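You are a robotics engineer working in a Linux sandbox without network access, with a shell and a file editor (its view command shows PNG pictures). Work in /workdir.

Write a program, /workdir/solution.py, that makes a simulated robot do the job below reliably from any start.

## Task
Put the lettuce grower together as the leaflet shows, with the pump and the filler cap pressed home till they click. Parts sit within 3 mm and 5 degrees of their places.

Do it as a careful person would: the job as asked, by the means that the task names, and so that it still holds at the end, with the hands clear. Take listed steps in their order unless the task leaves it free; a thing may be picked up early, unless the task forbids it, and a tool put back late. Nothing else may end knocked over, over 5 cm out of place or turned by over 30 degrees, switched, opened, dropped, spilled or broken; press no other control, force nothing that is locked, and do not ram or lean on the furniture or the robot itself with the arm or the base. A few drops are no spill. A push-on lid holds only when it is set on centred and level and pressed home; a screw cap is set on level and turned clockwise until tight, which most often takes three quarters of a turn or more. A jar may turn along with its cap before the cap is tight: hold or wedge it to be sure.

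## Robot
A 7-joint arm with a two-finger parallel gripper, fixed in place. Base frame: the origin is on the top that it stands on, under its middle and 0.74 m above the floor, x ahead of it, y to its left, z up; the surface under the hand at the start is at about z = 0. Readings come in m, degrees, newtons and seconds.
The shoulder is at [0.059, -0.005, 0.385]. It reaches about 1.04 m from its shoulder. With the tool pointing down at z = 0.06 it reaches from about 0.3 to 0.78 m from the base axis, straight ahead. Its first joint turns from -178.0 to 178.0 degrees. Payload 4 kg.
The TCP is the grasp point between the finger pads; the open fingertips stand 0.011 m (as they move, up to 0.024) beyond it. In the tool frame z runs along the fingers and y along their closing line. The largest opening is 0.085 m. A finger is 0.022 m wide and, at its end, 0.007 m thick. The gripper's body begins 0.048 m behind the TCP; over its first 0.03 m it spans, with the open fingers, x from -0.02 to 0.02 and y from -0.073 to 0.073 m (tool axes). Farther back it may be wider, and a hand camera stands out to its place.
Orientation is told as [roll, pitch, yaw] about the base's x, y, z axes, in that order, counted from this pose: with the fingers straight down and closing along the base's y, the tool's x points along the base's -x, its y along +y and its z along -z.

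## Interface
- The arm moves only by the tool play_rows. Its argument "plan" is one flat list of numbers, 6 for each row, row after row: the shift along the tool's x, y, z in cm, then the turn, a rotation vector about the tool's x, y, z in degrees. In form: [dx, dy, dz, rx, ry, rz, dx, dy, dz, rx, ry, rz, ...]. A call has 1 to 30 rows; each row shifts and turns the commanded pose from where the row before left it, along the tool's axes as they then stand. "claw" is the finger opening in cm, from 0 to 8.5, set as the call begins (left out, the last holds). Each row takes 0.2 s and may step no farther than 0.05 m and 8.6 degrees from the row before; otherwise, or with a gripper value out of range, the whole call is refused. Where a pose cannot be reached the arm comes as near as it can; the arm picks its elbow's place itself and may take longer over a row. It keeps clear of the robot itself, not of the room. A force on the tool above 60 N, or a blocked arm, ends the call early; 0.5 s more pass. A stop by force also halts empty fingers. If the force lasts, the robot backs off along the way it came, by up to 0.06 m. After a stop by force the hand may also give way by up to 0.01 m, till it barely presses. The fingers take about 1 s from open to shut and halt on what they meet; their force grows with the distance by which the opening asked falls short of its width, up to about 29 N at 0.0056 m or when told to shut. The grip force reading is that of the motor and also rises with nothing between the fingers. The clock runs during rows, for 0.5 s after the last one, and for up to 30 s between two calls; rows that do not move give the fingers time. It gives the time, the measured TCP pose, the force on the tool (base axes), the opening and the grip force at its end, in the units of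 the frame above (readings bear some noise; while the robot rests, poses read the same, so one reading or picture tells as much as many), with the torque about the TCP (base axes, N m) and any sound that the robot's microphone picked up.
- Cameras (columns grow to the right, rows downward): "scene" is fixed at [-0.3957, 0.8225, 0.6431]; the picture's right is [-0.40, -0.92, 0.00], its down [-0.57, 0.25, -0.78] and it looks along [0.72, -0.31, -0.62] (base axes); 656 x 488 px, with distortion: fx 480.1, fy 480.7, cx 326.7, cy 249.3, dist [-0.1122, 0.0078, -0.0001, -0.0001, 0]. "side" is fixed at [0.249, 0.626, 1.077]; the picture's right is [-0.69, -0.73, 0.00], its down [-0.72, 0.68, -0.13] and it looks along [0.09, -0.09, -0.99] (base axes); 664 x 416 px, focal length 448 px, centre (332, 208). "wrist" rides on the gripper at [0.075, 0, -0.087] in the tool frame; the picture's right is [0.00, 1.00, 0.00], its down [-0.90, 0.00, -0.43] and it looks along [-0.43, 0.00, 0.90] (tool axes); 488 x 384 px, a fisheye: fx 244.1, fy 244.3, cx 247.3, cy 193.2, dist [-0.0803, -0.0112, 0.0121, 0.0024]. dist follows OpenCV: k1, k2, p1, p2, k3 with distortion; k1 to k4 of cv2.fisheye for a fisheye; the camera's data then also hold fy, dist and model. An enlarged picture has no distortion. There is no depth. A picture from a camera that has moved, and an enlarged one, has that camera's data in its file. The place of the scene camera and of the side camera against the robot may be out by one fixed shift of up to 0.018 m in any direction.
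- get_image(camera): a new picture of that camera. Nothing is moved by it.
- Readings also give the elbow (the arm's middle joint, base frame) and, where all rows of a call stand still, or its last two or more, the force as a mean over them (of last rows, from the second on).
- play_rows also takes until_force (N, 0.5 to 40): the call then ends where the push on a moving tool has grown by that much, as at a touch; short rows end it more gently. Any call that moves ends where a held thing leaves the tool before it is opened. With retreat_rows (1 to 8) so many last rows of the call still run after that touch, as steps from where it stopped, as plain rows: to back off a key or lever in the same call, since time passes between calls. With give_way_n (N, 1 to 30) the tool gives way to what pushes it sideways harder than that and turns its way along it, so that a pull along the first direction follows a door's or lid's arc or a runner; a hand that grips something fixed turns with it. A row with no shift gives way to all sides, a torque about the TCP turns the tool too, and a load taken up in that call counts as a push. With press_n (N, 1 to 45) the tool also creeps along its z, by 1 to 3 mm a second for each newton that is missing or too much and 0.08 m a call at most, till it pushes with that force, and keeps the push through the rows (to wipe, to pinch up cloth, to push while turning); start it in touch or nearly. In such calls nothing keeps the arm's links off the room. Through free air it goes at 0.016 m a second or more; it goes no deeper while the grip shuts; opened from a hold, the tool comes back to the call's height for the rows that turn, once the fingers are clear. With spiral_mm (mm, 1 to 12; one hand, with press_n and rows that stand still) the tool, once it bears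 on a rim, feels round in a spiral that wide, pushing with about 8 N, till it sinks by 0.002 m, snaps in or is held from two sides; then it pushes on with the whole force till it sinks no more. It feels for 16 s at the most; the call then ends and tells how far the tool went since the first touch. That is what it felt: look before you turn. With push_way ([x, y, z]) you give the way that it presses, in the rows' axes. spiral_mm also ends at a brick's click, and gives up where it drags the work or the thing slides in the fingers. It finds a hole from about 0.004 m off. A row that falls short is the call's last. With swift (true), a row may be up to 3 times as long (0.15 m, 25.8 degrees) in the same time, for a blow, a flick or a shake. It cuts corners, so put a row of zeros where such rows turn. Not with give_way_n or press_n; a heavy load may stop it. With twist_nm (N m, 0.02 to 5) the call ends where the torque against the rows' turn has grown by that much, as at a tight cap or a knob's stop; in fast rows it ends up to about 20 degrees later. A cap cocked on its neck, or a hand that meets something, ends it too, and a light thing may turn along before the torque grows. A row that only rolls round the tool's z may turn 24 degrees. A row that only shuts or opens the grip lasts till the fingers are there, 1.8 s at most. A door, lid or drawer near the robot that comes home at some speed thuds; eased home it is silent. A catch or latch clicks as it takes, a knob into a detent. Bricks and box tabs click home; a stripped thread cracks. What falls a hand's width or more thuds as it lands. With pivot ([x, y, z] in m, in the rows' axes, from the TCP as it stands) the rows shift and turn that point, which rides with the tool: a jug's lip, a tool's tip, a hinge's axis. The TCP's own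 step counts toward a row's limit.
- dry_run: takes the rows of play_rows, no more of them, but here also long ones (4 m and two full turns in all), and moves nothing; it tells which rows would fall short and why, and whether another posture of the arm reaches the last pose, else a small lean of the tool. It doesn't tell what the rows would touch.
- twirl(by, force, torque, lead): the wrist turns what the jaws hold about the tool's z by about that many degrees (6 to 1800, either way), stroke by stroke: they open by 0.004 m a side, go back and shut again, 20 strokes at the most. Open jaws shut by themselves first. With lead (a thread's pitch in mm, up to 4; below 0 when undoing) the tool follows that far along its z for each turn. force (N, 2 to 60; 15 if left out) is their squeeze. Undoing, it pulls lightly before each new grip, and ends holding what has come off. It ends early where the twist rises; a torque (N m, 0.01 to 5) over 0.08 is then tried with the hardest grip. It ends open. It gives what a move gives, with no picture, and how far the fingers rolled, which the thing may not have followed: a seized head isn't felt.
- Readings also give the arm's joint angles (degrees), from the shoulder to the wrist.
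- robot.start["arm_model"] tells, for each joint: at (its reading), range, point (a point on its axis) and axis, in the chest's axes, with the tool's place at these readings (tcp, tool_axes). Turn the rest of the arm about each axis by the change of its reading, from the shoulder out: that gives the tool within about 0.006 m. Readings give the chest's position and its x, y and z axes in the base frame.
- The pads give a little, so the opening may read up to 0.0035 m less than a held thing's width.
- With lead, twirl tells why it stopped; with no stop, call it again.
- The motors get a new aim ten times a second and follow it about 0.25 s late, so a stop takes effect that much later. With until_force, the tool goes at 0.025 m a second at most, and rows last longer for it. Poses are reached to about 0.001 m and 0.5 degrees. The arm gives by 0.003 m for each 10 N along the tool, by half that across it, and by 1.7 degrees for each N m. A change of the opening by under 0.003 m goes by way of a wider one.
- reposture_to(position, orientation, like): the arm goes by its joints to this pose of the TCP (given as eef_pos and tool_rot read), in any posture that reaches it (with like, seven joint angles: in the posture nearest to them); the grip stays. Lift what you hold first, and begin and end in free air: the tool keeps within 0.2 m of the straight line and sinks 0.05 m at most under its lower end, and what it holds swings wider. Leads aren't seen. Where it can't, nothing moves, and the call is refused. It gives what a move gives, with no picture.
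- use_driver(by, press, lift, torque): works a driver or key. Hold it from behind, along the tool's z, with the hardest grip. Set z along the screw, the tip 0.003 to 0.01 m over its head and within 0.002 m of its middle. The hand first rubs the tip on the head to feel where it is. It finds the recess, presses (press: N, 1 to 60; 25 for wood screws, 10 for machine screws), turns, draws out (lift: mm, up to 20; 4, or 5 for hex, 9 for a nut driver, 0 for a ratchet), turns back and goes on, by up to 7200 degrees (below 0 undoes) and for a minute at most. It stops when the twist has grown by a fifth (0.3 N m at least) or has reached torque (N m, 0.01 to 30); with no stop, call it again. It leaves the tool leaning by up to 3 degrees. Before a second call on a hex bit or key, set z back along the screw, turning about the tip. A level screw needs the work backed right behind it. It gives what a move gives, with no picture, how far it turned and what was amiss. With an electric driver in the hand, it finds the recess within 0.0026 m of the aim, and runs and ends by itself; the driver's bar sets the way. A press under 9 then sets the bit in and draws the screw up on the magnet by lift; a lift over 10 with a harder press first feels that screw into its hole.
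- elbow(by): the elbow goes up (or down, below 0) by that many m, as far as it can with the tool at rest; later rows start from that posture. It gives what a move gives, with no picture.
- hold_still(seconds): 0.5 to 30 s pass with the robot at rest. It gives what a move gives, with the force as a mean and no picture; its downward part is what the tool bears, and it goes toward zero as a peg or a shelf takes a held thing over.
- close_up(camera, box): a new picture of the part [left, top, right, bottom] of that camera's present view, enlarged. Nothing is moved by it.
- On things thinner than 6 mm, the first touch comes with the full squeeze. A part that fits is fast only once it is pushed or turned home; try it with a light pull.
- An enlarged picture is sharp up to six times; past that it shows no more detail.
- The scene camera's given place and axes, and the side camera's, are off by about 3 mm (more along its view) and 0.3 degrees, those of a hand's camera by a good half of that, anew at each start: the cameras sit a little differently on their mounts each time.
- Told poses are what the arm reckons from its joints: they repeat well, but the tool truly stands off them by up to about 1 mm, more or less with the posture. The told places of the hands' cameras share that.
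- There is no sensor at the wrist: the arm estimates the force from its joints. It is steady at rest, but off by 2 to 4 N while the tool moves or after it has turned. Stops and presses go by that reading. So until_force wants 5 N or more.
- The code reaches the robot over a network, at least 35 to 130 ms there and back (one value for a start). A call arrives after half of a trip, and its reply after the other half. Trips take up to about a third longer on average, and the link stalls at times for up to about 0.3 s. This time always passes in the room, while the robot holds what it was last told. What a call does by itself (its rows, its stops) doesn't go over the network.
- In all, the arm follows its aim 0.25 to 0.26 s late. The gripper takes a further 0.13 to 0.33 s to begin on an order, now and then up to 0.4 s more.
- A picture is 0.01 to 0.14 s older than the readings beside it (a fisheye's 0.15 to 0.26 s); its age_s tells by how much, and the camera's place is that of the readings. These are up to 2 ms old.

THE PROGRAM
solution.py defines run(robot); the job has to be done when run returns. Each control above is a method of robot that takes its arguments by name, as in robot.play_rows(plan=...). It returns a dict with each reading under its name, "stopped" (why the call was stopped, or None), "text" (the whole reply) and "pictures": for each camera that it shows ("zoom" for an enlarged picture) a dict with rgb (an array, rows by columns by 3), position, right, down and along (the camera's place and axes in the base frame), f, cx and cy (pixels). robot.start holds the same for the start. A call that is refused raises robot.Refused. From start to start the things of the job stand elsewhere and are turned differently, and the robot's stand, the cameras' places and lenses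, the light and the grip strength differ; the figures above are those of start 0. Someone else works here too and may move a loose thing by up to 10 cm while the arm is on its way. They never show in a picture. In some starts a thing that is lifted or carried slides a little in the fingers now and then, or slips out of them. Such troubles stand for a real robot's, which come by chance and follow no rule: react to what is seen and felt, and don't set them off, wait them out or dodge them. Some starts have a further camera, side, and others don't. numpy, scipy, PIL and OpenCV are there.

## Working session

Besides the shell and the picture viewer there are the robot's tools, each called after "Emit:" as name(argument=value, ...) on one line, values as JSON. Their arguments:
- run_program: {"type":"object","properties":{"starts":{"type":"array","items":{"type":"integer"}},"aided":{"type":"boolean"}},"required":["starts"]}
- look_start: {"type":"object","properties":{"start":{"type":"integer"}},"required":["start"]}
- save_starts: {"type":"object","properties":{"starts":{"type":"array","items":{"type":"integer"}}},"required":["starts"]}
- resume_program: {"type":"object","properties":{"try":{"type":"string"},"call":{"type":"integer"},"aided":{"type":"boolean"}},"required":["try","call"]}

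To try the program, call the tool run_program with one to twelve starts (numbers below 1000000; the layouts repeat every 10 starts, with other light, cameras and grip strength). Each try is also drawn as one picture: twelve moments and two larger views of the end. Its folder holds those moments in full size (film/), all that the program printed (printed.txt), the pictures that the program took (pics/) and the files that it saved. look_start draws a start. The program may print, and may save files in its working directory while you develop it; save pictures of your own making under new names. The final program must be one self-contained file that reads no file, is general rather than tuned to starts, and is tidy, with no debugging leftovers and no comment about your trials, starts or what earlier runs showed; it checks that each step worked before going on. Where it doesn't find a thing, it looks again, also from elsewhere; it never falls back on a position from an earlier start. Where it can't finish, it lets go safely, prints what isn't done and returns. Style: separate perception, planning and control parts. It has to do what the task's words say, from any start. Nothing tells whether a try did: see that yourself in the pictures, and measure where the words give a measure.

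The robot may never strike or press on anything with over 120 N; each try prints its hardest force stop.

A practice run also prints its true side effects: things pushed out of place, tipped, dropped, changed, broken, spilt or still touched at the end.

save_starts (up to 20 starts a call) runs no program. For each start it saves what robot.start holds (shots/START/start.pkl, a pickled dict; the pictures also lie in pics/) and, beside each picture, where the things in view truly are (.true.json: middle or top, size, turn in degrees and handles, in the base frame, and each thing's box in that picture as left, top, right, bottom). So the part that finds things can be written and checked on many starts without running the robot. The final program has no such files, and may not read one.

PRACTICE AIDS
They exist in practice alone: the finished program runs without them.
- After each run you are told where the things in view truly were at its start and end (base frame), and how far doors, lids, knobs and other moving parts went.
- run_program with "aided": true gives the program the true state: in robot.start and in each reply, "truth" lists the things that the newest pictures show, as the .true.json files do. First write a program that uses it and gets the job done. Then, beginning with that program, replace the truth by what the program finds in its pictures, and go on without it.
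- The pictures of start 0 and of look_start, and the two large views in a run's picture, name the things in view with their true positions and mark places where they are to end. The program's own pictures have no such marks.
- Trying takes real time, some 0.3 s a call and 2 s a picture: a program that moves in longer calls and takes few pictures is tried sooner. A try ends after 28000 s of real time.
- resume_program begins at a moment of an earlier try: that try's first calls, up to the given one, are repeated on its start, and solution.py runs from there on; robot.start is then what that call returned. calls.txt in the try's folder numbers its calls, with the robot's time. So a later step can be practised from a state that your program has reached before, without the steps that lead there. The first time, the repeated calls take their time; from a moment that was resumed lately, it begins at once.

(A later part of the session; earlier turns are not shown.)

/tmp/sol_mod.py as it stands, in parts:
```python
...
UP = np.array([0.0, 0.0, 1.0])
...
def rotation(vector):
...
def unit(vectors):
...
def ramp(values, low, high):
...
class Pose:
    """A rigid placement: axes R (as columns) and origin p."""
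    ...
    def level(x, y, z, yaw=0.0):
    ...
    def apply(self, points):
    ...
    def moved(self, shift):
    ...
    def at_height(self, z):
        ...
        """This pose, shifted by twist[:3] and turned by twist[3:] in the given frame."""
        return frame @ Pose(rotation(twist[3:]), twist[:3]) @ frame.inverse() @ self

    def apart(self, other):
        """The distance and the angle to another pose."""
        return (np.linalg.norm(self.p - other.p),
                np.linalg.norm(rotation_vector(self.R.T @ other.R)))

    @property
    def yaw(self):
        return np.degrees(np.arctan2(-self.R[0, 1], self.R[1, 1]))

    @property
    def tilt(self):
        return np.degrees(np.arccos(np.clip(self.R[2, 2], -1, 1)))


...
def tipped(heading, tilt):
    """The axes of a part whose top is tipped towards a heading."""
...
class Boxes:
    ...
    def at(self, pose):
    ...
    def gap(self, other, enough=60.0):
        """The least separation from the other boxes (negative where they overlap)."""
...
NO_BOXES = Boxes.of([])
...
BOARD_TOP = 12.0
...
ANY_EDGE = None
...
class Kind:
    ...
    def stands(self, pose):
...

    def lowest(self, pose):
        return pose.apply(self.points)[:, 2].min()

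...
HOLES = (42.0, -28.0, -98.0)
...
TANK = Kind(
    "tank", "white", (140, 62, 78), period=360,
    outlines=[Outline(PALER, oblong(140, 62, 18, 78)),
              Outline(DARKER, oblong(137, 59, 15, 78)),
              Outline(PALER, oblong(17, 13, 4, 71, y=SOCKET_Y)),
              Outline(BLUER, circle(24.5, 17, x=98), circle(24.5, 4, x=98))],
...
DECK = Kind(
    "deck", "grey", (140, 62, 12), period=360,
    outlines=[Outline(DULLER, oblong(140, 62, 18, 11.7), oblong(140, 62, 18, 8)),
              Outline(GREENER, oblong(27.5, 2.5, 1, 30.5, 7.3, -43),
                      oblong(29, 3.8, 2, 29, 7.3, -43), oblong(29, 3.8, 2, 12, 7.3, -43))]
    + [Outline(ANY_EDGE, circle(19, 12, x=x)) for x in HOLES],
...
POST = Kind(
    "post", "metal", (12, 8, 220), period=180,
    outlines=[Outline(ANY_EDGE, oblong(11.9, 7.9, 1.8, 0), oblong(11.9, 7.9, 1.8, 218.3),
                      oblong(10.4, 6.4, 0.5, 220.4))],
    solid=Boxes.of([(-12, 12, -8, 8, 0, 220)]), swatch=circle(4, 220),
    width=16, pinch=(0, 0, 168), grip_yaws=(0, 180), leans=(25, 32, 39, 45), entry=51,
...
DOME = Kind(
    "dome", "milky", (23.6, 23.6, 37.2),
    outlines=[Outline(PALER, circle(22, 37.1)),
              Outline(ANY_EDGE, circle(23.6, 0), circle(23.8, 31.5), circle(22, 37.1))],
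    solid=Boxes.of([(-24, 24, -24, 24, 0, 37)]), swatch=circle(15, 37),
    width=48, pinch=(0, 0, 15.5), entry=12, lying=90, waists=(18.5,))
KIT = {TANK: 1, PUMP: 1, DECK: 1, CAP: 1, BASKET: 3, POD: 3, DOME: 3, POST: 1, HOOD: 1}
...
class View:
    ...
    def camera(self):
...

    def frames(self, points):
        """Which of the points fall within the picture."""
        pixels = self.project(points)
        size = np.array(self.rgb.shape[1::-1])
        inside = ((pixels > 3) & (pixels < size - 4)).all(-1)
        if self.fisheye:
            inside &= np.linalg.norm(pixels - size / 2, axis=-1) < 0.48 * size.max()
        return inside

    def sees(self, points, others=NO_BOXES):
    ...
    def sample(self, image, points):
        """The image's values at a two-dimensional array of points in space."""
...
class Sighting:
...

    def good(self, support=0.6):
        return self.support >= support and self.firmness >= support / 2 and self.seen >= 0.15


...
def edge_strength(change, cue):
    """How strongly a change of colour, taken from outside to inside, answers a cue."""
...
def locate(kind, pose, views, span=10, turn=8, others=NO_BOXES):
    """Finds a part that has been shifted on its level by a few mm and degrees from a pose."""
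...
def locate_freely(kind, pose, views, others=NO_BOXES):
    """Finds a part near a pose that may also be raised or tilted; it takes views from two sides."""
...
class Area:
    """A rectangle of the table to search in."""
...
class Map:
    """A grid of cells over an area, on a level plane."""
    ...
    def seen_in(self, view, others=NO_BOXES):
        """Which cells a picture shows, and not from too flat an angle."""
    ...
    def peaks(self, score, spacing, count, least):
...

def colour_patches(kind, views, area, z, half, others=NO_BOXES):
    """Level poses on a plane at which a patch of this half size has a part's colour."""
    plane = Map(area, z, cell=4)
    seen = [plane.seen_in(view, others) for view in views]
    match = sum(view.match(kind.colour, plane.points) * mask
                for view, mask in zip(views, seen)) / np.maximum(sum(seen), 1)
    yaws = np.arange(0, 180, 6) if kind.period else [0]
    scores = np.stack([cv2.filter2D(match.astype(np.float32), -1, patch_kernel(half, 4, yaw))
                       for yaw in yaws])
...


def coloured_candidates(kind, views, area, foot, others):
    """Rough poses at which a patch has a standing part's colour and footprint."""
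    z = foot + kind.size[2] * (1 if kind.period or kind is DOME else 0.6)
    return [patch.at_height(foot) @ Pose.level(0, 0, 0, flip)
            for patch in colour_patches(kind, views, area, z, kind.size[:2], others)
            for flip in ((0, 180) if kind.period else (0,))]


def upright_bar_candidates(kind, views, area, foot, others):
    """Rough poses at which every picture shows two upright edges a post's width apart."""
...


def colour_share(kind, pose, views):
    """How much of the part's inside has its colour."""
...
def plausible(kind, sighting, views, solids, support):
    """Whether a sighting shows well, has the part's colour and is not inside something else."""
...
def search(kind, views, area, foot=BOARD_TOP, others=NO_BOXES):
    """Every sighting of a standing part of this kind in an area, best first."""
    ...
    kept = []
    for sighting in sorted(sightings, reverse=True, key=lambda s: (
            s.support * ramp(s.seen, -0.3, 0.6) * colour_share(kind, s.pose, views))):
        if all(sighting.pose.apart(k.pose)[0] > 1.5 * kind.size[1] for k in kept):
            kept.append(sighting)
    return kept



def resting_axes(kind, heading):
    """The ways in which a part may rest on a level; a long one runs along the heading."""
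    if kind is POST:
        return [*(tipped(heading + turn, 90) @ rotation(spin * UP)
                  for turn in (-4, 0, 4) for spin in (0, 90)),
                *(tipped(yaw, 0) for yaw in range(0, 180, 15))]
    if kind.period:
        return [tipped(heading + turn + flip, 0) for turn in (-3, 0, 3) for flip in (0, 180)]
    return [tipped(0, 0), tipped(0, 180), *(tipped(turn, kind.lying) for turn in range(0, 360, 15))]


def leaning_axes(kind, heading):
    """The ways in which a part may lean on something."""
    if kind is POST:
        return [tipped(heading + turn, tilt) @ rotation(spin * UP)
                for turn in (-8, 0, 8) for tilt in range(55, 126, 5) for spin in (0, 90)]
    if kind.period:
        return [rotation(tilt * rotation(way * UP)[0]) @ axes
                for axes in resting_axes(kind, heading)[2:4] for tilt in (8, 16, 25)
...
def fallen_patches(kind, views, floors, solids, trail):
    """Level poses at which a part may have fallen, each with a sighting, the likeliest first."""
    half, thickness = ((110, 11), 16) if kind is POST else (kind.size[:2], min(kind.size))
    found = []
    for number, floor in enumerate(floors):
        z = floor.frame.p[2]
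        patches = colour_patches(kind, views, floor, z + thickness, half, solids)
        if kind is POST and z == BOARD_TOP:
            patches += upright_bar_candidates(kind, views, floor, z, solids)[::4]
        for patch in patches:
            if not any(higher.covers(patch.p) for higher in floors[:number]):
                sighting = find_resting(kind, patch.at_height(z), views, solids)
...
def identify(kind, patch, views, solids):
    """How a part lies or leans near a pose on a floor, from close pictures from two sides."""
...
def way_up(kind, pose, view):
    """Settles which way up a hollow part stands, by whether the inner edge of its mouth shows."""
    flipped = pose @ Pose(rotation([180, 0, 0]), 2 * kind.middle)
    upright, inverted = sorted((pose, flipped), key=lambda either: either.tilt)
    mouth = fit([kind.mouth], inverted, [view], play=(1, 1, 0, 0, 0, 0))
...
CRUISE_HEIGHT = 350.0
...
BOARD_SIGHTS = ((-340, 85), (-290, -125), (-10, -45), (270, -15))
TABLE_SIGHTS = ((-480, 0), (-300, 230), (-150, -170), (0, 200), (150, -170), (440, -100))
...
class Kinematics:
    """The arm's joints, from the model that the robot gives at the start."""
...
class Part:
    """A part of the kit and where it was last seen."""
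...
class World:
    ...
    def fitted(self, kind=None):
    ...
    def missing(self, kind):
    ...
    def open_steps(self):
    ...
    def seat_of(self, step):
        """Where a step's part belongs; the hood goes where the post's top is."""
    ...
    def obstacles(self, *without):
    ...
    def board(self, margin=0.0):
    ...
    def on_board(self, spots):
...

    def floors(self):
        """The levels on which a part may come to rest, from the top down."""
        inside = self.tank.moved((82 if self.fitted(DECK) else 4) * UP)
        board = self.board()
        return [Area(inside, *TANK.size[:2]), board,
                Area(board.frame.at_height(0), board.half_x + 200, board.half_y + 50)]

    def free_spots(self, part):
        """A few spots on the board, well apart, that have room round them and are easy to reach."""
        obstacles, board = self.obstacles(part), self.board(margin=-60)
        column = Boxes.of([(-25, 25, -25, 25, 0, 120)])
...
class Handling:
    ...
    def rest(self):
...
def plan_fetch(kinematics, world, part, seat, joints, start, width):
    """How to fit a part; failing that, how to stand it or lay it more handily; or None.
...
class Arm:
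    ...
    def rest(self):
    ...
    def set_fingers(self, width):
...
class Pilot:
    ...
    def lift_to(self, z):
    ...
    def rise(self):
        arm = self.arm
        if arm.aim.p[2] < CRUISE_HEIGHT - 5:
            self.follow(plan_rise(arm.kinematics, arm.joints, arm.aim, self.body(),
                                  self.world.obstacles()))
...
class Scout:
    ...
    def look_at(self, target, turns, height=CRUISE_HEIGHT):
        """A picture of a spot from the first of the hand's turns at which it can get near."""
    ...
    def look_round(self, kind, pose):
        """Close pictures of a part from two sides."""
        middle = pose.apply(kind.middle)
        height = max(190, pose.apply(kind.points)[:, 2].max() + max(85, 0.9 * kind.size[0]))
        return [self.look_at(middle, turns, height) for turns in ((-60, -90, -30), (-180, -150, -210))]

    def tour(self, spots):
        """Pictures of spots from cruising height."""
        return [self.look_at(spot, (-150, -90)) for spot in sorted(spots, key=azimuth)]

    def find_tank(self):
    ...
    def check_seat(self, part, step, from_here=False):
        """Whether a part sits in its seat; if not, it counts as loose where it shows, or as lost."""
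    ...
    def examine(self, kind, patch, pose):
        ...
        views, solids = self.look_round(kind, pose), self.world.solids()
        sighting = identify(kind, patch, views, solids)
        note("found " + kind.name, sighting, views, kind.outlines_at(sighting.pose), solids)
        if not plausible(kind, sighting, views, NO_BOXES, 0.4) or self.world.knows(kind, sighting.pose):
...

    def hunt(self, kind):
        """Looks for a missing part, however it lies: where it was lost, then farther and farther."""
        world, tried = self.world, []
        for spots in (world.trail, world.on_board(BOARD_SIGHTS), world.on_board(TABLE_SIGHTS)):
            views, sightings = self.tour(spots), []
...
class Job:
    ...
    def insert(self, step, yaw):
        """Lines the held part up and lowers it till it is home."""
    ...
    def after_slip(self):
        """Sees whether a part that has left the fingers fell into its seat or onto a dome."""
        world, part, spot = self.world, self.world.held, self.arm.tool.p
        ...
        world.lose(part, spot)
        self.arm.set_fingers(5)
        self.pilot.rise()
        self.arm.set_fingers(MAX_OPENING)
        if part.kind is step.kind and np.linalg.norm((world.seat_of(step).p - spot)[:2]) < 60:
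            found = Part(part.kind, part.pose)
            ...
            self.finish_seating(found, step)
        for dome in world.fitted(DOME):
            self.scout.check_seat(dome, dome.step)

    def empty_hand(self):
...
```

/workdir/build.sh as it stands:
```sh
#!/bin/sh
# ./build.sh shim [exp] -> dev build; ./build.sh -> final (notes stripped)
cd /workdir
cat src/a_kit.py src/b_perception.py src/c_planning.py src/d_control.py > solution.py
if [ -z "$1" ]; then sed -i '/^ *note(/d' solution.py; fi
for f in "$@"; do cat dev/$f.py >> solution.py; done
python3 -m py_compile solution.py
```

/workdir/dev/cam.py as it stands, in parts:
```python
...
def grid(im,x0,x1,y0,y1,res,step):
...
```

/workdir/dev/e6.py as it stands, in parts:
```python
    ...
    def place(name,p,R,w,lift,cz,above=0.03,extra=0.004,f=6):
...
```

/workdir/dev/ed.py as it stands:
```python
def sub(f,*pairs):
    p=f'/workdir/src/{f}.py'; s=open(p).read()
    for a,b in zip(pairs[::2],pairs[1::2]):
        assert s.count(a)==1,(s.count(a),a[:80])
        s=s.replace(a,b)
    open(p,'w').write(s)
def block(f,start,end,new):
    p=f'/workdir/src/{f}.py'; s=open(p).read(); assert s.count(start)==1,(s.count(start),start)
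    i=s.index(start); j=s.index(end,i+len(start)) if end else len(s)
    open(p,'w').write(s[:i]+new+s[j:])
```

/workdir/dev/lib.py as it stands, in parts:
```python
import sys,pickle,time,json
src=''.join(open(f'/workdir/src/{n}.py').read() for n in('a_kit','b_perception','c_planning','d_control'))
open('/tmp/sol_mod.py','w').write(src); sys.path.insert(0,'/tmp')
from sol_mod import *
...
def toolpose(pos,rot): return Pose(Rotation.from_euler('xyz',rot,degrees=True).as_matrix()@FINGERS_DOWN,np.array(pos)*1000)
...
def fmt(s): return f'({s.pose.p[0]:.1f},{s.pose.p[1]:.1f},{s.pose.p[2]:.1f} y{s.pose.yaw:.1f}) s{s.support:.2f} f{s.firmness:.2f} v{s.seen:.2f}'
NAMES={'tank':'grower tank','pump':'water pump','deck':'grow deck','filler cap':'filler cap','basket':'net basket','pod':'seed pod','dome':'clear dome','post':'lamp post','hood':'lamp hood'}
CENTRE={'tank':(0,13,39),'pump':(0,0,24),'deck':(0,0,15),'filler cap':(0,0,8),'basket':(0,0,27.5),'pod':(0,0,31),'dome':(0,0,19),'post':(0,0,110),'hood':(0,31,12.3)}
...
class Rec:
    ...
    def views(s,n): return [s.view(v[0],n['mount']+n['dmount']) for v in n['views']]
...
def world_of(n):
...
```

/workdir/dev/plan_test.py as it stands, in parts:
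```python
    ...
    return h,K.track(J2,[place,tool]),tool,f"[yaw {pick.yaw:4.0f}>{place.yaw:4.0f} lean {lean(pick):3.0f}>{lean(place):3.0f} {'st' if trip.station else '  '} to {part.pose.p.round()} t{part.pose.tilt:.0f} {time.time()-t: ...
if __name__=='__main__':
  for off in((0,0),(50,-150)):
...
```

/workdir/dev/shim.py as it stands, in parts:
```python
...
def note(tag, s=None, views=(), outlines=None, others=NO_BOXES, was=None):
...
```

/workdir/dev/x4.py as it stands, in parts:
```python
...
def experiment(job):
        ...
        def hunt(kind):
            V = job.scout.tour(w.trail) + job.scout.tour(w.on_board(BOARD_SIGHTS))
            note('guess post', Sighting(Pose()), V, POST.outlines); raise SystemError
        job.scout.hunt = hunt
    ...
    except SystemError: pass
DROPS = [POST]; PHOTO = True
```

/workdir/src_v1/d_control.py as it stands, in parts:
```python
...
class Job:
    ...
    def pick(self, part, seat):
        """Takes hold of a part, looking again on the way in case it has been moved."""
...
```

```bash
cd /workdir/dev; cat > t_bar.py <<'E'
from lib import *
def bar_score(views, feet, axes, others):
    """How well the pictures show two edges a post's width apart along each line from a foot."""
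    points = feet[:, None] + np.linspace(0.08, 0.95, 8)[:, None] * POST.size[2] * axes[:, None]
    total, count = 0, 4
    for view in views:
        sideways = unit(np.cross(points - view.camera.p, axes[:, None]))
        edges = [edge_strength(view.sample(view.log, points + (offset - 3) * sideways)
                               - view.sample(view.log, points + (offset + 3) * sideways), ANY_EDGE)
                 for offset in (-10.5, 10.5)]
        seen = view.sees(points, others)
        total, count = total + (np.tanh(np.minimum(*edges) / 0.15) * seen).sum(1), count + seen.sum(1)
    return total / count

def bar_lines(view, area, others):
    """Level poses along whose x axes a picture shows a bar, if it is taken to lie on the board."""
    plane = Map(area, BOARD_TOP, cell=3)
    picture = cv2.GaussianBlur(view.sample(view.log, plane.points), (0, 0), 0.7)
    slopes = np.stack([cv2.Sobel(picture, -1, *order, scale=0.25) for order in ((1, 0), (0, 1))], -1)
    bare = cv2.erode(plane.seen_in(view, others).astype(np.float32), np.ones((5, 5)))
    yaws, scores = np.arange(0, 180, 4), []
    for yaw in yaws:
        along, across = rotation(yaw * UP)[:2, :2].T.astype(np.float32)
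        edges = bare * np.tanh((edge_strength(slopes @ across, ANY_EDGE)
                                - 2 * edge_strength(slopes @ along, ANY_EDGE)) / 0.06).clip(0)
        for step in (1, 3, 9):
            edges = (shifted(edges, -step * along) + edges + shifted(edges, step * along)) / 3
        scores.append(np.max([np.minimum(shifted(edges, half * across), shifted(edges, -half * across))
                              for half in (3, 4, 5, 6)], axis=0))
    turns = area.frame.yaw + yaws[np.argmax(scores, 0)]
    return [Pose.level(*plane.points[cell], turns[cell])
            for cell in plane.peaks(np.max(scores, 0), 60, 4, least=0.3)]

def shifted(image, step):
    return cv2.warpAffine(image, np.hstack([np.eye(2), step[:, None]]), image.shape[1::-1])

def slanting(views, area, others):
    out=[]
    for view in views:
        for line in bar_lines(view, area, others):
            way=line.R[:,0]; rise=view.camera.p-line.p; rise=unit(rise-rise@way*way)
            slide,angle=(g.reshape(-1,1) for g in np.meshgrid(np.arange(-200,201,10),np.radians(np.arange(0,180.1,2.5))))
            feet=line.p+slide*way+7*rise/rise[2]; axes=np.cos(angle)*way+np.sin(angle)*rise
            sc=bar_score(views,feet,axes,others); i=sc.argmax(); a=axes[i]
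            out.append((sc[i],Pose(tipped(np.degrees(np.arctan2(a[1],a[0])),np.degrees(np.arccos(a[2]))),feet[i])))
    return sorted(out,key=lambda e:-e[0])

if __name__=='__main__':
  for run in sys.argv[1:]:
    r=Rec(run); n=[n for n in r.notes if n['tag']=='guess post'][0]; w=world_of(n); Vs=r.views(n)
    tr=[t for t in r.d['end'] if t['name']=='lamp post'][0]; c=np.array(tr['centre'])*1000
    area=Area(w.board().frame,630,175); t=time.time(); O=w.obstacles()
    L=slanting(Vs,area,O); t1=time.time()
    F=[]
    for s,p in L[:6]:
        f=max((locate_freely(POST,p@Pose.level(0,0,0,sp),Vs,O) for sp in (0,90)),key=lambda f:f.support); F.append((s,p,f))
    print(run,c,tr['tilt'],len(L),round(t1-t),round(time.time()-t1))
    for s,p,f in F: print(f'  {s:.2f}',p.apply(POST.middle)-c,round(p.tilt),f.pose.apply(POST.middle)-c,round(f.pose.tilt),fmt(f)[-17:],round(POST.solid.at(f.pose).gap(O)))
    for fl in w.floors()[:2]:
        for f in search(POST,Vs,fl,fl.frame.p[2],O)[:1]: print('  up',f.pose.apply(POST.middle)-c,fmt(f)[-17:])
E
python3 t_bar.py 032 034 035 036 030_start39 030_start40
```

```text
032 [656. 268.  24.] 90 24 26 2
  0.76 [-1.5 -4.   3.9] 85 [-1.3 -1.5 -3. ] 90 s0.83 f0.67 v0.96 33
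  0.76 [ 5.5 -4.   3.9] 85 [-1.2 -1.7 -3.1] 89 s0.84 f0.68 v0.97 33
  0.76 [-0.5 -4.   3.9] 85 [-1.2 -1.7 -3.1] 89 s0.84 f0.68 v0.97 33
  0.76 [-16.3  -2.    4.5] 85 [-1.  -1.4 -2.8] 90 s0.83 f0.66 v0.96 34
  0.75 [ 2.5 -4.   3.9] 85 [-1.3 -1.5 -3. ] 90 s0.83 f0.67 v0.96 33
  0.75 [-15.3  -2.    4.5] 85 [-1.1 -1.3 -2.8] 90 s0.83 f0.66 v0.96 34
  up [-231.4  -47.8  180. ] s0.34 f0.31 v0.50
  up [-283.6  -75.2   98. ] s0.38 f0.35 v0.42
034 [541. 290. 122.] 0 24 23 2
  0.62 [396.4 -67.7 -15. ] 37 [399.1 -80.4 -22. ] 36 s0.57 f0.33 v0.71 60
  0.58 [-136.1 -132.   -65.8] 70 [-144.  -125.6  -84.1] 77 s0.50 f0.15 v0.26 -7
  0.56 [-683.3  -91.7  -48.3] 60 [-665.2  -81.6  -36.3] 63 s0.60 f0.23 v0.51 -6
  0.55 [-676.4    2.3  -42.3] 57 [-678.    -1.5  -41.6] 57 s0.61 f0.27 v0.59 57
  0.53 [ 58.4 -92.2 -18.8] 40 [ 69.7 -97.9 -20.4] 41 s0.39 f0.16 v0.73 -25
  0.51 [-547.7  -36.4  -31.1] 49 [-539.   -35.8  -10.1] 47 s0.47 f0.20 v0.37 -9
  up [-31.1  -3.   82. ] s0.34 f0.25 v0.81
  up [-1.9 -0.2  0. ] s0.74 f0.64 v0.86
035 [370. 292.  67.] 57 24 22 2
  0.71 [508.7 -50.8 -44. ] 88 [512.4 -57.3 -44.2] 83 s0.52 f0.43 v0.78 60
  0.52 [455.6 244.8  11.7] 57 [471.5 237.9  17.4] 53 s0.61 f0.37 v0.46 60
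  0.51 [96.3 23.9 -6.9] 68 [ 97.2  12.1 -25.5] 69 s0.48 f0.10 v0.46 -26
  0.48 [483.7 185.7  -2. ] 65 [501.9 185.8  -7. ] 62 s0.40 f0.09 v0.70 60
  0.48 [472.8 191.9   6.5] 60 [492.6 202.    9.3] 60 s0.58 f0.45 v0.51 60
  0.47 [-536.6  370.8   11.6] 57 [-543.8  358.6   23.1] 53 s0.72 f0.23 v0.22 60
  up [-53.4  51.5 137. ] s0.32 f0.17 v0.52
  up [-21.2  48.   55. ] s0.34 f0.29 v0.42
036 [484. 455. 122.] 0 24 21 2
  0.75 [ 394.8 -213.8  -99. ] 88 [ 399.  -220.6  -99.8] 84 s0.56 f0.44 v0.85 60
  0.58 [ -26.6 -110.3  -18.9] 40 [ -30.9 -103.9  -26.4] 41 s0.30 f0.15 v0.46 -24
  0.57 [-163.9 -119.1  -37.9] 54 [-150.3 -128.1  -58.3] 65 s0.58 f0.26 v0.35 -19
  0.55 [330.4  35.7 -22.6] 43 [335.5  48.7 -27.1] 46 s0.49 f0.27 v0.68 60
  0.53 [344.4  81.2 -34.9] 52 [355.2  74.2 -34.9] 53 s0.55 f0.20 v0.68 60
  0.52 [  91.6 -114.3  -12.9] 35 [  88.5 -126.8  -30.4] 37 s0.43 f0.24 v0.60 -26
  up [-18.5 -15.9  82. ] s0.34 f0.20 v0.76
  up [ 0.5 -0.6  0. ] s0.74 f0.62 v0.79
030_start39 [791. 515.  28.] 100 8 4 1
  0.78 [-28.3   0.1  53. ] 56 [-39.    4.9  44.7] 56 s0.72 f0.27 v1.00 60
  0.77 [-9.   4.3  0.3] 85 [-15.7   3.1  12.6] 80 s0.91 f0.56 v1.00 60
  0.62 [-356.5 -168.8   91. ] 25 [-362.2 -169.3   88.8] 24 s0.53 f0.31 v0.69 -9
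  0.43 [-844.6  113.1   45.8] 60 [-851.5  129.2   51.3] 62 s0.83 f0.31 v0.35 60
  0.35 [  84.5 -114.4   72.1] 43 [  99.4 -129.6   78. ] 41 s0.49 f0.30 v1.00 60
  0.30 [-398.9  -21.3   88.6] 28 [-406.8  -17.8   70.9] 28 s0.29 f0.05 v1.00 18
  up [-369.2 -158.6  176. ] s0.34 f0.28 v0.83
  up [-392.8 -183.3   94. ] s0.39 f0.31 v0.64
030_start40 [369. 512.  83.] 124 8 4 1
  0.62 [ 4.3 -7.   3. ] 53 [-2.7  7.8 -5.4] 55 s0.90 f0.22 v0.95 -3
  0.56 [-66.7  79.8  38.5] 21 [-63.9  79.3  40.1] 21 s0.57 f0.03 v0.79 60
  0.44 [-394.8 -160.8    9.6] 48 [-400.4 -145.7   -6.4] 48 s0.59 f0.41 v0.63 -21
  0.41 [-545.2   37.4    2.3] 53 [-549.2   49.8    4.5] 54 s0.71 f0.47 v0.28 60
  0.41 [-538.4   38.4    1.6] 53 [-544.8   44.9    8.4] 52 s1.00 f1.00 v0.30 60
  0.39 [-541.1 -254.8   -7.5] 59 [-545.  -239.2   -3.6] 60 s0.52 f0.31 v1.00 52
  up [-42.  -55.4 121. ] s0.39 f0.27 v0.93
  up [-32.5 -50.6  39. ] s0.53 f0.50 v0.77
```

```bash
cd /workdir/dev; python3 - <<'E'
from ed import *
block('b_perception','def upright_bar_candidates(','def colour_share(','''def bar_score(views, feet, axes, others):
    """How well the pictures show two edges a post's width apart along each axis from a foot."""
    points = feet[:, None] + np.linspace(0.1, 0.95, 8)[:, None] * POST.size[2] * axes[:, None]
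    total, count = 0, 4
    for view in views:
        sideways = unit(np.cross(points - view.camera.p, axes[:, None]))
        edges = [edge_strength(view.sample(view.log, points + (offset - 3) * sideways)
                               - view.sample(view.log, points + (offset + 3) * sideways), ANY_EDGE)
                 for offset in (-10.5, 10.5)]
        seen = view.sees(points, others)
        total, count = total + (np.tanh(np.minimum(*edges) / 0.15) * seen).sum(1), count + seen.sum(1)
    return total / count


def upright_bar_candidates(kind, views, area, foot, others):
    """Rough poses at which the post may stand."""
    plane = Map(area, foot, cell=3)
    score = np.array([bar_score(views, row, UP[None], others) for row in plane.points], np.float32)
    return [Pose.level(*plane.points[cell], yaw)
            for cell in plane.peaks(score, 20, 8, least=0.25) for yaw in (0, 45, 90, 135)]


def shifted(image, step):
    return cv2.warpAffine(image, np.hstack([np.eye(2), step[:, None]]), image.shape[1::-1])


def bar_lines(view, area, others):
    """Level poses on the board along whose x axes a picture shows a bar, or a bar in front of them."""
    plane = Map(area, BOARD_TOP, cell=3)
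    picture = cv2.GaussianBlur(view.sample(view.log, plane.points), (0, 0), 0.7)
    slopes = np.stack([cv2.Sobel(picture, -1, *order, scale=0.25) for order in ((1, 0), (0, 1))], -1)
    bare = cv2.erode(plane.seen_in(view, others).astype(np.float32), np.ones((5, 5)))
    yaws, scores = np.arange(0, 180, 4), []
    for yaw in yaws:
        along, across = rotation(yaw * UP)[:2, :2].T.astype(np.float32)
        edges = bare * np.tanh((edge_strength(slopes @ across, ANY_EDGE)
                                - 2 * edge_strength(slopes @ along, ANY_EDGE)).clip(0) / 0.06)
        for step in (1, 3, 9):
            edges = (shifted(edges, -step * along) + edges + shifted(edges, step * along)) / 3
        scores.append(np.max([np.minimum(shifted(edges, half * across), shifted(edges, -half * across))
                              for half in (3, 4, 5, 6)], axis=0))
    turns = area.frame.yaw + yaws[np.argmax(scores, 0)]
    return [Pose.level(*plane.points[cell], turns[cell])
            for cell in plane.peaks(np.max(scores, 0), 60, 4, least=0.3)]


def slanting_bar_candidates(views, area, others):
    """Rough poses at which the post may lie or lean, the likeliest first."""
    slides, angles = (grid.reshape(-1, 1) for grid in np.meshgrid(
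        np.arange(-200, 201, 10), np.radians(np.arange(0, 180.1, 2.5))))
    found = []
    for view in views:
        for line in bar_lines(view, area, others):
            way, sight = line.R[:, 0], view.camera.p - line.p
            rise = unit(sight - sight @ way * way)
            feet = line.p + slides * way + 7 * rise / rise[2]
            axes = np.cos(angles) * way + np.sin(angles) * rise
            score = bar_score(views, feet, axes, others)
            (x, y, z), foot = axes[score.argmax()], feet[score.argmax()]
            found.append((score.max(), Pose(tipped(*np.degrees([np.arctan2(y, x), np.arccos(z)])), foot)))
    return [pose for _, pose in sorted(found, key=lambda entry: -entry[0])]


''')
sub('b_perception','''    def frames(self, points):''','''    def frames(self, points):''',
'''    for sighting in sorted(sightings, reverse=True, key=lambda s: (
            s.support * ramp(s.seen, -0.3, 0.6) * colour_share(kind, s.pose, views))):
''','''    for sighting in sorted(sightings, key=lambda s: -s.weight * colour_share(kind, s.pose, views)):
''',
'''    def good(self, support=0.6):
''','''    @property
    def weight(self):
        return (self.support + self.firmness / 2) * ramp(self.seen, -0.1, 0.7)

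    def good(self, support=0.6):
''',
'''    return kept



def resting_axes''','''    return kept


def locate_post(pose, views, others):
    """Finds the post near a pose; where it does not stand, any of its sides may be up."""
    if pose.tilt < 1:
        return locate(POST, pose, views, others=others)
    return max((locate_freely(POST, pose @ Pose.level(0, 0, 0, spin), views, others) for spin in (0, 90)),
               key=lambda sighting: sighting.weight)


def find_post(views, floors, others):
    """Sightings of the post standing on a floor, lying or leaning, the best first."""
    found = [sighting for floor in floors[:-1]
             for sighting in search(POST, views, floor, floor.frame.p[2], others)[:1]]
    found += [locate_post(pose, views, others)
              for pose in slanting_bar_candidates(views, floors[-1], others)[:6] if pose.tilt > 5]
    return sorted((sighting for sighting in found if plausible(POST, sighting, views, others, 0.4)),
                  key=lambda sighting: -sighting.weight)


def resting_axes''',
'''    if kind is POST:
        return [*(tipped(heading + turn, 90) @ rotation(spin * UP)
                  for turn in (-4, 0, 4) for spin in (0, 90)),
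                *(tipped(yaw, 0) for yaw in range(0, 180, 15))]
''','',
'''    if kind is POST:
        return [tipped(heading + turn, tilt) @ rotation(spin * UP)
                for turn in (-8, 0, 8) for tilt in range(55, 126, 5) for spin in (0, 90)]
''','',
'''    half, thickness = ((110, 11), 16) if kind is POST else (kind.size[:2], min(kind.size))
    found = []
''','''    found = []
''',
'''        patches = colour_patches(kind, views, floor, z + thickness, half, solids)
        if kind is POST and z == BOARD_TOP:
            patches += upright_bar_candidates(kind, views, floor, z, solids)[::4]
        for patch in patches:
''','''        for patch in colour_patches(kind, views, floor, z + min(kind.size), solids):
''',
'''def colour_patches(kind, views, area, z, half, others=NO_BOXES):
    """Level poses on a plane at which a patch of this half size has a part's colour."""
    plane = Map(area, z, cell=4)
''','''def colour_patches(kind, views, area, z, others):
    """Level poses on a plane at which a patch has a part's colour and footprint."""
    plane, half = Map(area, z, cell=4), kind.size[:2]
''',
'''colour_patches(kind, views, area, z, kind.size[:2], others)''','''colour_patches(kind, views, area, z, others)''',
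'''"""Rough poses at which a patch has a standing part's colour and footprint."""''','''"""Rough poses at which a part may stand, by its colour."""''')
block('c_planning','    def floors(self):','    def free_spots','''    def floors(self):
        """The levels on which a part may come to rest, from the top down."""
        board = self.board()
        floors = [Area(self.tank.moved((82 if self.fitted(DECK) else 4) * UP), *TANK.size[:2]), board,
                  Area(board.frame.at_height(0), board.half_x + 200, board.half_y + 50)]
        if len(self.fitted(DOME)) == KIT[DOME]:
            floors.insert(0, Area(self.tank @ Pose(p=(np.mean(HOLES), 0, 123)), 95, 24))
        return floors

''')
sub('d_control','''        height = max(190, pose.apply(kind.points)[:, 2].max() + max(85, 0.9 * kind.size[0]))
''','''        clearance = max(85, 0.9 * kind.size[0], 0.6 * kind.size[2])
        height = max(190, pose.apply(kind.points)[:, 2].max() + clearance)
''',
'''    def tour(self, spots):
        """Pictures of spots from cruising height."""
        return [self.look_at(spot, (-150, -90)) for spot in sorted(spots, key=azimuth)]
''','''    def tour(self, spots, height=CRUISE_HEIGHT):
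        """Pictures of spots from high up."""
        return [self.look_at(spot, (-150, -90), height) for spot in sorted(spots, key=azimuth)]
''',
'''        sighting = identify(kind, patch, views, solids)
''','''        sighting = locate_post(pose, views, solids) if kind is POST else identify(kind, patch, views, solids)
''',
'''    def hunt(self, kind):
        """Looks for a missing part, however it lies: where it was lost, then farther and farther."""
        world, tried = self.world, []
''','''    def hunt_post(self):
        """Looks for the post, from higher than it can stand, till pictures from all sides agree."""
        world, views = self.world, []
        for spots in ([*world.trail, *world.on_board(BOARD_SIGHTS)], world.on_board(TABLE_SIGHTS)):
            views += self.tour(spots, CRUISE_HEIGHT + 45)
            for guess in find_post(views, world.floors(), world.obstacles())[:2]:
                note("guess post", guess, views, POST.outlines)
                nearer = self.look_round(POST, guess.pose)
                sighting = locate_post(guess.pose, nearer + views, world.obstacles())
                note("found post", sighting, nearer + views, POST.outlines)
                if sighting.good(0.6):
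                    return world.parts.append(Part(POST, sighting.pose))

    def hunt(self, kind):
        """Looks for a missing part, however it lies: where it was lost, then farther and farther."""
        world, tried = self.world, []
        if kind is POST:
            return self.hunt_post()
''',
'''        self.arm.set_fingers(5)
        self.pilot.rise()
''','''        self.arm.set_fingers(5)
        self.pilot.lift_to(spot[2] + 40)
        self.pilot.rise()
''',
'''        for dome in world.fitted(DOME):
            self.scout.check_seat(dome, dome.step)
''','''        if world.missing(part.kind):
            self.scout.hunt(part.kind)
        for dome in () if world.missing(POST) else world.fitted(DOME):
            self.scout.check_seat(dome, dome.step)
''',
'''        """Sees whether a part that has left the fingers fell into its seat or onto a dome."""''',
'''        """Sees where a part that has left the fingers is, and whether it has knocked a dome off."""''',
'''        arm = self.arm
        return plan_fetch(arm.kinematics, self.world, part, seat, arm.joints, arm.aim, arm.width)
''','''        """Plans how to take a part; of the fallen post, either end may become the top."""
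        arm = self.arm
        for _ in range(2):
            plan = plan_fetch(arm.kinematics, self.world, part, seat, arm.joints, arm.aim, arm.width)
            if plan or part.kind is not POST or POST.stands(part.pose):
                return plan
            part.pose = POST.flipped(part.pose)
''')
sub('a_kit','''    def lowest(self, pose):
        return pose.apply''','''    def flipped(self, pose):
        return pose @ Pose(rotation([180, 0, 0]), 2 * self.middle)

    def lowest(self, pose):
        return pose.apply''')
sub('b_perception','''    flipped = pose @ Pose(rotation([180, 0, 0]), 2 * kind.middle)
    upright, inverted = sorted((pose, flipped), key''','''    upright, inverted = sorted((pose, kind.flipped(pose)), key''')
E
cat > t_bar.py <<'E'
from lib import *
for run in sys.argv[1:]:
    r=Rec(run); n=[n for n in r.notes if n['tag']=='guess post'][0]; w=world_of(n); Vs=r.views(n)
    tr=[t for t in r.d['end'] if t['name']=='lamp post'][0]; c=np.array(tr['centre'])*1000
    t=time.time(); F=find_post(Vs,w.floors(),w.obstacles()); print(run,c,tr['tilt'],round(time.time()-t))
    for f in F[:3]: print('  ',f.pose.apply(POST.middle)-c,round(f.pose.tilt),fmt(f)[-17:],round(f.weight,2))
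E
export OMP_NUM_THREADS=1; python3 t_bar.py 032 034 035 036 030_start34 030_start39 030_start40 & python3 t_survey.py 026 > /tmp/o; wait; cat /tmp/o
```

```text
032 [656. 268.  24.] 90 76
   [-1.2 -1.6 -3.2] 89 s0.84 f0.68 v0.97 1.18
   [-1.  -1.4 -3.1] 90 s0.84 f0.69 v0.96 1.18
   [-1.3 -1.4 -3.1] 90 s0.83 f0.67 v0.96 1.17
034 [541. 290. 122.] 0 51
   [-1.9 -0.2  0. ] 0 s0.74 f0.64 v0.86 1.06
   [-672.   -45.4  -40.3] 57 s0.53 f0.32 v0.55 0.55
   [316.9 195.  -21.9] 45 s0.58 f0.32 v0.25 0.32
035 [370. 292.  67.] 57 49
   [-532.8  358.3   27. ] 47 s0.70 f0.29 v0.24 0.36
036 [484. 455. 122.] 0 49
   [ 0.5 -0.6  0. ] 0 s0.73 f0.65 v0.79 1.06
   [-670.4 -172.5  -34.1] 55 s0.43 f0.31 v0.76 0.58
   [359.5  72.8 -37.7] 52 s0.47 f0.23 v0.70 0.58
030_start34 [581. 309. 122.] 0 12
   [1.  0.7 0. ] 0 s0.81 f0.73 v1.00 1.18
   [-647.   168.5  -53.3] 64 s0.69 f0.47 v1.00 0.92
   [-497.3  157.2  -29.3] 59 s0.57 f0.42 v1.00 0.78
030_start39 [791. 515.  28.] 100 12
   [-16.3   4.3   9.1] 91 s0.89 f0.69 v1.00 1.24
   [-756.   103.8   55.8] 56 s0.52 f0.28 v1.00 0.66
   [-410. -204.   94.] 0 s0.40 f0.38 v0.73 0.59
030_start40 [369. 512.  83.] 124 13
   [-244.5   86.3   20.8] 32 s0.45 f0.25 v1.00 0.57
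   [-248.6   86.8   22.4] 33 s0.43 f0.21 v1.00 0.54
   [140.9  81.4  39. ] 29 s0.63 f0.27 v0.43 0.51
026_start21 deck 0.86/0.00 hood 0.68/0.00 fill 0.92/0.00 pump 0.95/0.32 bask 0.81/0.00 pod 0.88/0.00 dome 0.55/0.00 post 0.70/0.37
026_start22 deck 0.72/0.00 hood 0.54/0.00 fill 0.89/0.00 pump 0.83/0.00 bask 0.73/0.00 pod 0.86/0.28 dome 0.47/0.34 post 0.74/0.59
029_start31 deck 0.80/0.00 hood 0.51/0.00 fill 0.93/0.00 pump 0.93/0.00 bask 0.75/0.00 pod 0.88/0.00 dome 0.50/0.00 post 0.74/0.32
029_start32 deck 0.77/0.27 hood 0.54/0.00 fill 0.95/0.00 pump 0.93/0.00 bask 0.73/0.00 pod 0.85/0.00 dome 0.56/0.33 post 0.69/0.61
029_start33 deck 0.84/0.00 hood 0.58/0.00 fill 0.92/0.00 pump 0.92/0.00 bask 0.81/0.00 pod 0.89/0.00 dome 0.46/0.26 post 0.68/0.43
030_start34 deck 0.72/0.00 hood 0.49/0.00 fill 0.84/0.00 pump 0.82/0.00 bask 0.73/0.00 pod 0.79/0.00 dome 0.55/0.00 post 0.69/0.00
030_start39 deck 0.79/0.00 hood 0.69/0.00 fill 0.94/0.00 pump 0.99/0.00 bask 0.86/0.00 pod 0.93/0.37 dome 0.60/0.00 post 0.79/0.53
030_start40 deck 0.75/0.27 hood 0.58/0.00 fill 0.92/0.00 pump 0.97/0.00 bask 0.86/0.00 pod 0.93/0.00 dome 0.58/0.00 post 0.72/0.55
031_start41 deck 0.88/0.00 hood 0.69/0.00 fill 0.93/0.00 pump 0.98/0.39 bask 0.79/0.00 pod 0.88/0.00 dome 0.48/0.25 post 0.71/0.00
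031_start42 deck 0.67/0.00 hood 0.56/0.00 fill 0.90/0.00 pump 0.86/0.00 bask 0.69/0.00 pod 0.79/0.00 dome 0.51/0.30 post 0.71/0.49
```

```bash
cd /workdir/dev; python3 - <<'E'
from ed import *
sub('b_perception','''    score = np.array([bar_score(views, row, UP[None], others) for row in plane.points], np.float32)
''','''    score = np.concatenate([bar_score(views, feet, UP[None], others)
                            for feet in np.array_split(plane.points.reshape(-1, 3), 12)])
    score = score.reshape(plane.points.shape[:2]).astype(np.float32)
''',
'''    plane = Map(area, foot, cell=3)
    score = np.conc''','''    plane = Map(area, foot, cell=4)
    score = np.conc''',
'''    found += [locate_post(pose, views, others)
              for pose in slanting_bar_candidates(views, floors[-1], others)[:6] if pose.tilt > 5]
''','''    strip = replace(floors[-2], half_x=floors[-1].half_x)
    found += [locate_post(pose, views, others)
              for pose in slanting_bar_candidates(views, strip, others)[:6] if pose.tilt > 5]
''')
E
export OMP_NUM_THREADS=1; python3 t_bar.py 032 034 030_start39 030_start40;  python3 t_survey.py 031_start43
```

```text
032 [656. 268.  24.] 90 43
   [-1.2 -1.7 -3.2] 89 s0.84 f0.68 v0.97 1.18
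   [-1.2 -1.7 -3.1] 89 s0.84 f0.68 v0.97 1.18
   [-1.2 -1.7 -3.2] 89 s0.84 f0.68 v0.97 1.18
034 [541. 290. 122.] 0 42
   [-1.9 -0.2  0. ] 0 s0.76 f0.66 v0.86 1.08
   [372.6 -65.1   6. ] 38 s0.49 f0.32 v0.69 0.64
   [-678.3  -11.5  -42.1] 57 s0.51 f0.30 v0.58 0.56
030_start39 [791. 515.  28.] 100 11
   [-15.3   5.6   2.2] 86 s0.89 f0.68 v1.00 1.23
   [-13.8  -2.9  34.4] 77 s0.82 f0.52 v1.00 1.08
   [ 116.7 -141.7   79.6] 46 s0.63 f0.51 v1.00 0.88
030_start40 [369. 512.  83.] 124 12
   [-2.8  8.  -5.6] 55 s0.89 f0.22 v0.95 1.0
   [-1.3  5.3 -3.9] 55 s0.86 f0.22 v0.99 0.97
   [-546.2 -238.7   -1.9] 60 s0.60 f0.38 v1.00 0.79
```

```bash
cd /workdir; sed -i 's/PHOTO = True/PHOTO = False/' dev/x4.py; ./build.sh shim resume x4; cd dev; cat > t_bar2.py <<'E'
from lib import *
for run in sys.argv[1:]:
    r=Rec(run); n=[n for n in r.notes if n['tag']=='guess post'][0]; w=world_of(n); Vs=r.views(n)
    f=find_post(Vs,w.floors(),w.obstacles())[0]; part=Part(POST,f.pose); w.parts.append(part); K=Kinematics(r.d['start'])
    q=[c[2] for c in r.calls[:n['call']] if 'eef_pos' in c[2]][-1]; tool=toolpose(q['eef_pos'],q['tool_rot']); J=np.array(q['joint angles'])
    for _ in range(2):
        t=time.time(); p=plan_fetch(K,w,part,w.seat_of(w.open_steps()[0]),J,tool,85)
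        print(run,part.pose.p,round(part.pose.tilt),p and (p[0].fits,p[0].pick.p,round(p[0].pick.tilt),p[0].grip.width,round(p[0].place.yaw),round(p[0].place.tilt),p[0].rest.p,round(p[0].rest.tilt)),round(time.time()-t))
        if POST.stands(part.pose): break
        part.pose=POST.flipped(part.pose)
E
export OMP_NUM_THREADS=1; python3 t_bar2.py 032 034 & python3 t_bar2.py 030_start39 030_start40 036; wait
```

```text
032 [764.8 265.8  19.8] 89 (False, array([592.9, 267.2,  38.3]), 178, np.float64(16.0), 180, 178, array([765.7, 405.8,  24. ]), 90) 2
032 [544.8 266.9  21.9] 91 (False, array([713.2, 266.8,  41.8]), 170, np.float64(16.0), 0, 170, array([127.7, 408.9,  24. ]), 90) 2
034 [539.1 289.8  12. ] 0 (True, array([530.8, 291.4, 202. ]), 155, 16, 0, 155, array([370.5, 183.9,  32. ]), 0) 0Traceback (most recent call last):
  File "/workdir/dev/t_bar2.py", line 1, in <module>
    from lib import *
  File "/workdir/dev/lib.py", line 6, in <module>
    np.set_printoptions(precision=1,suppress=True,linewidth=160)
    ^^
NameError: name 'np' is not defined
```

```bash
cd /workdir/dev; python3 - <<'E'
s=open('lib.py').read()
s=s.replace("open('/tmp/sol_mod.py','w').write(src); sys.path.insert(0,'/tmp')","import os,tempfile\n_d=tempfile.mkdtemp(); open(_d+'/sol_mod.py','w').write(src); sys.path.insert(0,_d)")
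open('lib.py','w').write(s)
E
export OMP_NUM_THREADS=1; python3 t_bar2.py 030_start39 030_start40 036
```

```text
030_start39 [878.1 481.   23.1] 86 None 3
030_start39 [673.3 560.1  37.3] 94 None 2
030_start40 [325.3 600.3  14.4] 55 (True, array([390.7, 472.1, 129.5]), 170, np.float64(16.0), 0, 135, array([321.6, 334.4,  32. ]), 0) 0
030_start40 [407.1 439.6 140.4] 125 (False, array([341.3, 569.2,  58.2]), 165, np.float64(16.000000000000004), 0, 160, array([298.8, 558.7,  24. ]), 90) 2
036 [484.5 454.4  12. ] 0 (True, array([476.1, 453.9, 202. ]), 155, 16, 0, 155, array([322.7, 332.9,  32. ]), 0) 0
```

Emit:
resume_program(try="031_start49", call=275, aided=true)

```text
start 49: the program ran to its end; ended at 1265 s after 273 calls; force stops 0; side effects: lg post on the floor; picture: runs/037_start49/film.png
truly, at the start (base frame, m): grow deck middle [0.088, 0.448, 0.027], turned -90.0 degrees; net basket middle [0.522, 0.353, 0.04], turned -180.0 degrees; seed pod middle [0.517, 0.443, 0.043], turned -180.0 degrees; clear dome middle [0.402, 0.553, 0.031], turned -180.0 degrees; net basket middle [0.602, 0.353, 0.04], turned -180.0 degrees; seed pod middle [0.597, 0.443, 0.043], turned -180.0 degrees; clear dome middle [0.487, 0.553, 0.031], turned -180.0 degrees; net basket middle [0.682, 0.353, 0.04], turned -180.0 degrees; seed pod middle [0.677, 0.443, 0.043], turned -180.0 degrees; clear dome middle [0.572, 0.553, 0.031], turned -180.0 degrees; lamp post middle [0.687, 0.553, 0.122], turned -180.0 degrees; lamp hood middle [-0.062, 0.453, 0.024], turned -90.0 degrees; water pump middle [0.217, 0.548, 0.036], turned -180.0 degrees; filler cap middle [0.297, 0.548, 0.02], turned -180.0 degrees; grower tank middle [0.322, 0.395, 0.051],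 turned -180.0 degrees; grower board middle [0.312, 0.453, 0.019], turned -180.0 degrees
truly, at the end (base frame, m): grow deck middle [0.322, 0.408, 0.097], turned -180.0 degrees; net basket middle [0.28, 0.407, 0.082], turned 179.0 degrees; seed pod middle [0.279, 0.407, 0.089], turned 179.0 degrees; clear dome middle [0.28, 0.407, 0.116], turned 180.0 degrees; net basket middle [0.349, 0.409, 0.082], turned 180.0 degrees; seed pod middle [0.349, 0.41, 0.089], turned -179.0 degrees; clear dome middle [0.35, 0.409, 0.116], turned -180.0 degrees; net basket middle [0.419, 0.408, 0.082], turned 179.0 degrees; seed pod middle [0.418, 0.407, 0.089], turned -180.0 degrees; clear dome middle [0.419, 0.408, 0.116], turned 179.0 degrees; lamp post middle [0.218, 1.055, -0.732], turned 59.0 degrees; lamp hood middle [-0.062, 0.453, 0.024], turned -90.0 degrees; filler cap middle [0.217, 0.408, 0.102], turned -180.0 degrees
resumed 031_start49 275
20 Setback with the post: the post has left the fingers
51 Setback with the post: the post is not where it was
97 Setback with the post: no loose post is to be seen
143 Setback with the post: no loose post is to be seen
183 Setback with the post: no loose post is to be seen
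228 Setback with the post: no loose post is to be seen
269 Setback with the post: no loose post is to be seen
Not fitted: post, hood
```

Emit:
resume_program(try="031_start49", call=275, aided=true)

```text
start 49: the program ran to its end; ended at 718 s after 138 calls; force stops 0; side effects: none; picture: runs/038_start49/film.png
truly, at the start (base frame, m): grow deck middle [0.088, 0.448, 0.027], turned -90.0 degrees; net basket middle [0.522, 0.353, 0.04], turned -180.0 degrees; seed pod middle [0.517, 0.443, 0.043], turned -180.0 degrees; clear dome middle [0.402, 0.553, 0.031], turned -180.0 degrees; net basket middle [0.602, 0.353, 0.04], turned -180.0 degrees; seed pod middle [0.597, 0.443, 0.043], turned -180.0 degrees; clear dome middle [0.487, 0.553, 0.031], turned -180.0 degrees; net basket middle [0.682, 0.353, 0.04], turned -180.0 degrees; seed pod middle [0.677, 0.443, 0.043], turned -180.0 degrees; clear dome middle [0.572, 0.553, 0.031], turned -180.0 degrees; lamp post middle [0.687, 0.553, 0.122], turned -180.0 degrees; lamp hood middle [-0.062, 0.453, 0.024], turned -90.0 degrees; water pump middle [0.217, 0.548, 0.036], turned -180.0 degrees; filler cap middle [0.297, 0.548, 0.02], turned -180.0 degrees; grower tank middle [0.322, 0.395, 0.051], turned -180.0 degrees; grower board middle [0.312, 0.453, 0.019], turned -180.0 degrees
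truly, at the end (base frame, m): grow deck middle [0.322, 0.408, 0.097], turned -180.0 degrees; net basket middle [0.28, 0.407, 0.082], turned 179.0 degrees; seed pod middle [0.279, 0.407, 0.089], turned 179.0 degrees; clear dome middle [0.28, 0.407, 0.116], turned -180.0 degrees; net basket middle [0.349, 0.407, 0.082], turned 179.0 degrees; seed pod middle [0.349, 0.406, 0.089], turned -179.0 degrees; clear dome middle [0.35, 0.408, 0.116], turned 179.0 degrees; net basket middle [0.419, 0.408, 0.082], turned 179.0 degrees; seed pod middle [0.418, 0.407, 0.089], turned -180.0 degrees; clear dome middle [0.419, 0.408, 0.116], turned 179.0 degrees; lamp post middle [0.322, 0.334, 0.142], turned -180.0 degrees; lamp hood middle [0.321, 0.379, 0.242], turned -180.0 degrees; filler cap middle [0.217, 0.408, 0.102], turned -180.0 degrees; grower tank middle [0.322, 0.395, 0.051], turned -180.0 degrees; grower board middle [0.312, 0.453, 0.019], turned -180.0 degrees; grower leaflet middle [0.388, 0.099, 0.133], turned 173.0 degrees
resumed 031_start49 275
20 Setback with the post: the post has left the fingers
The grower is put together.
```

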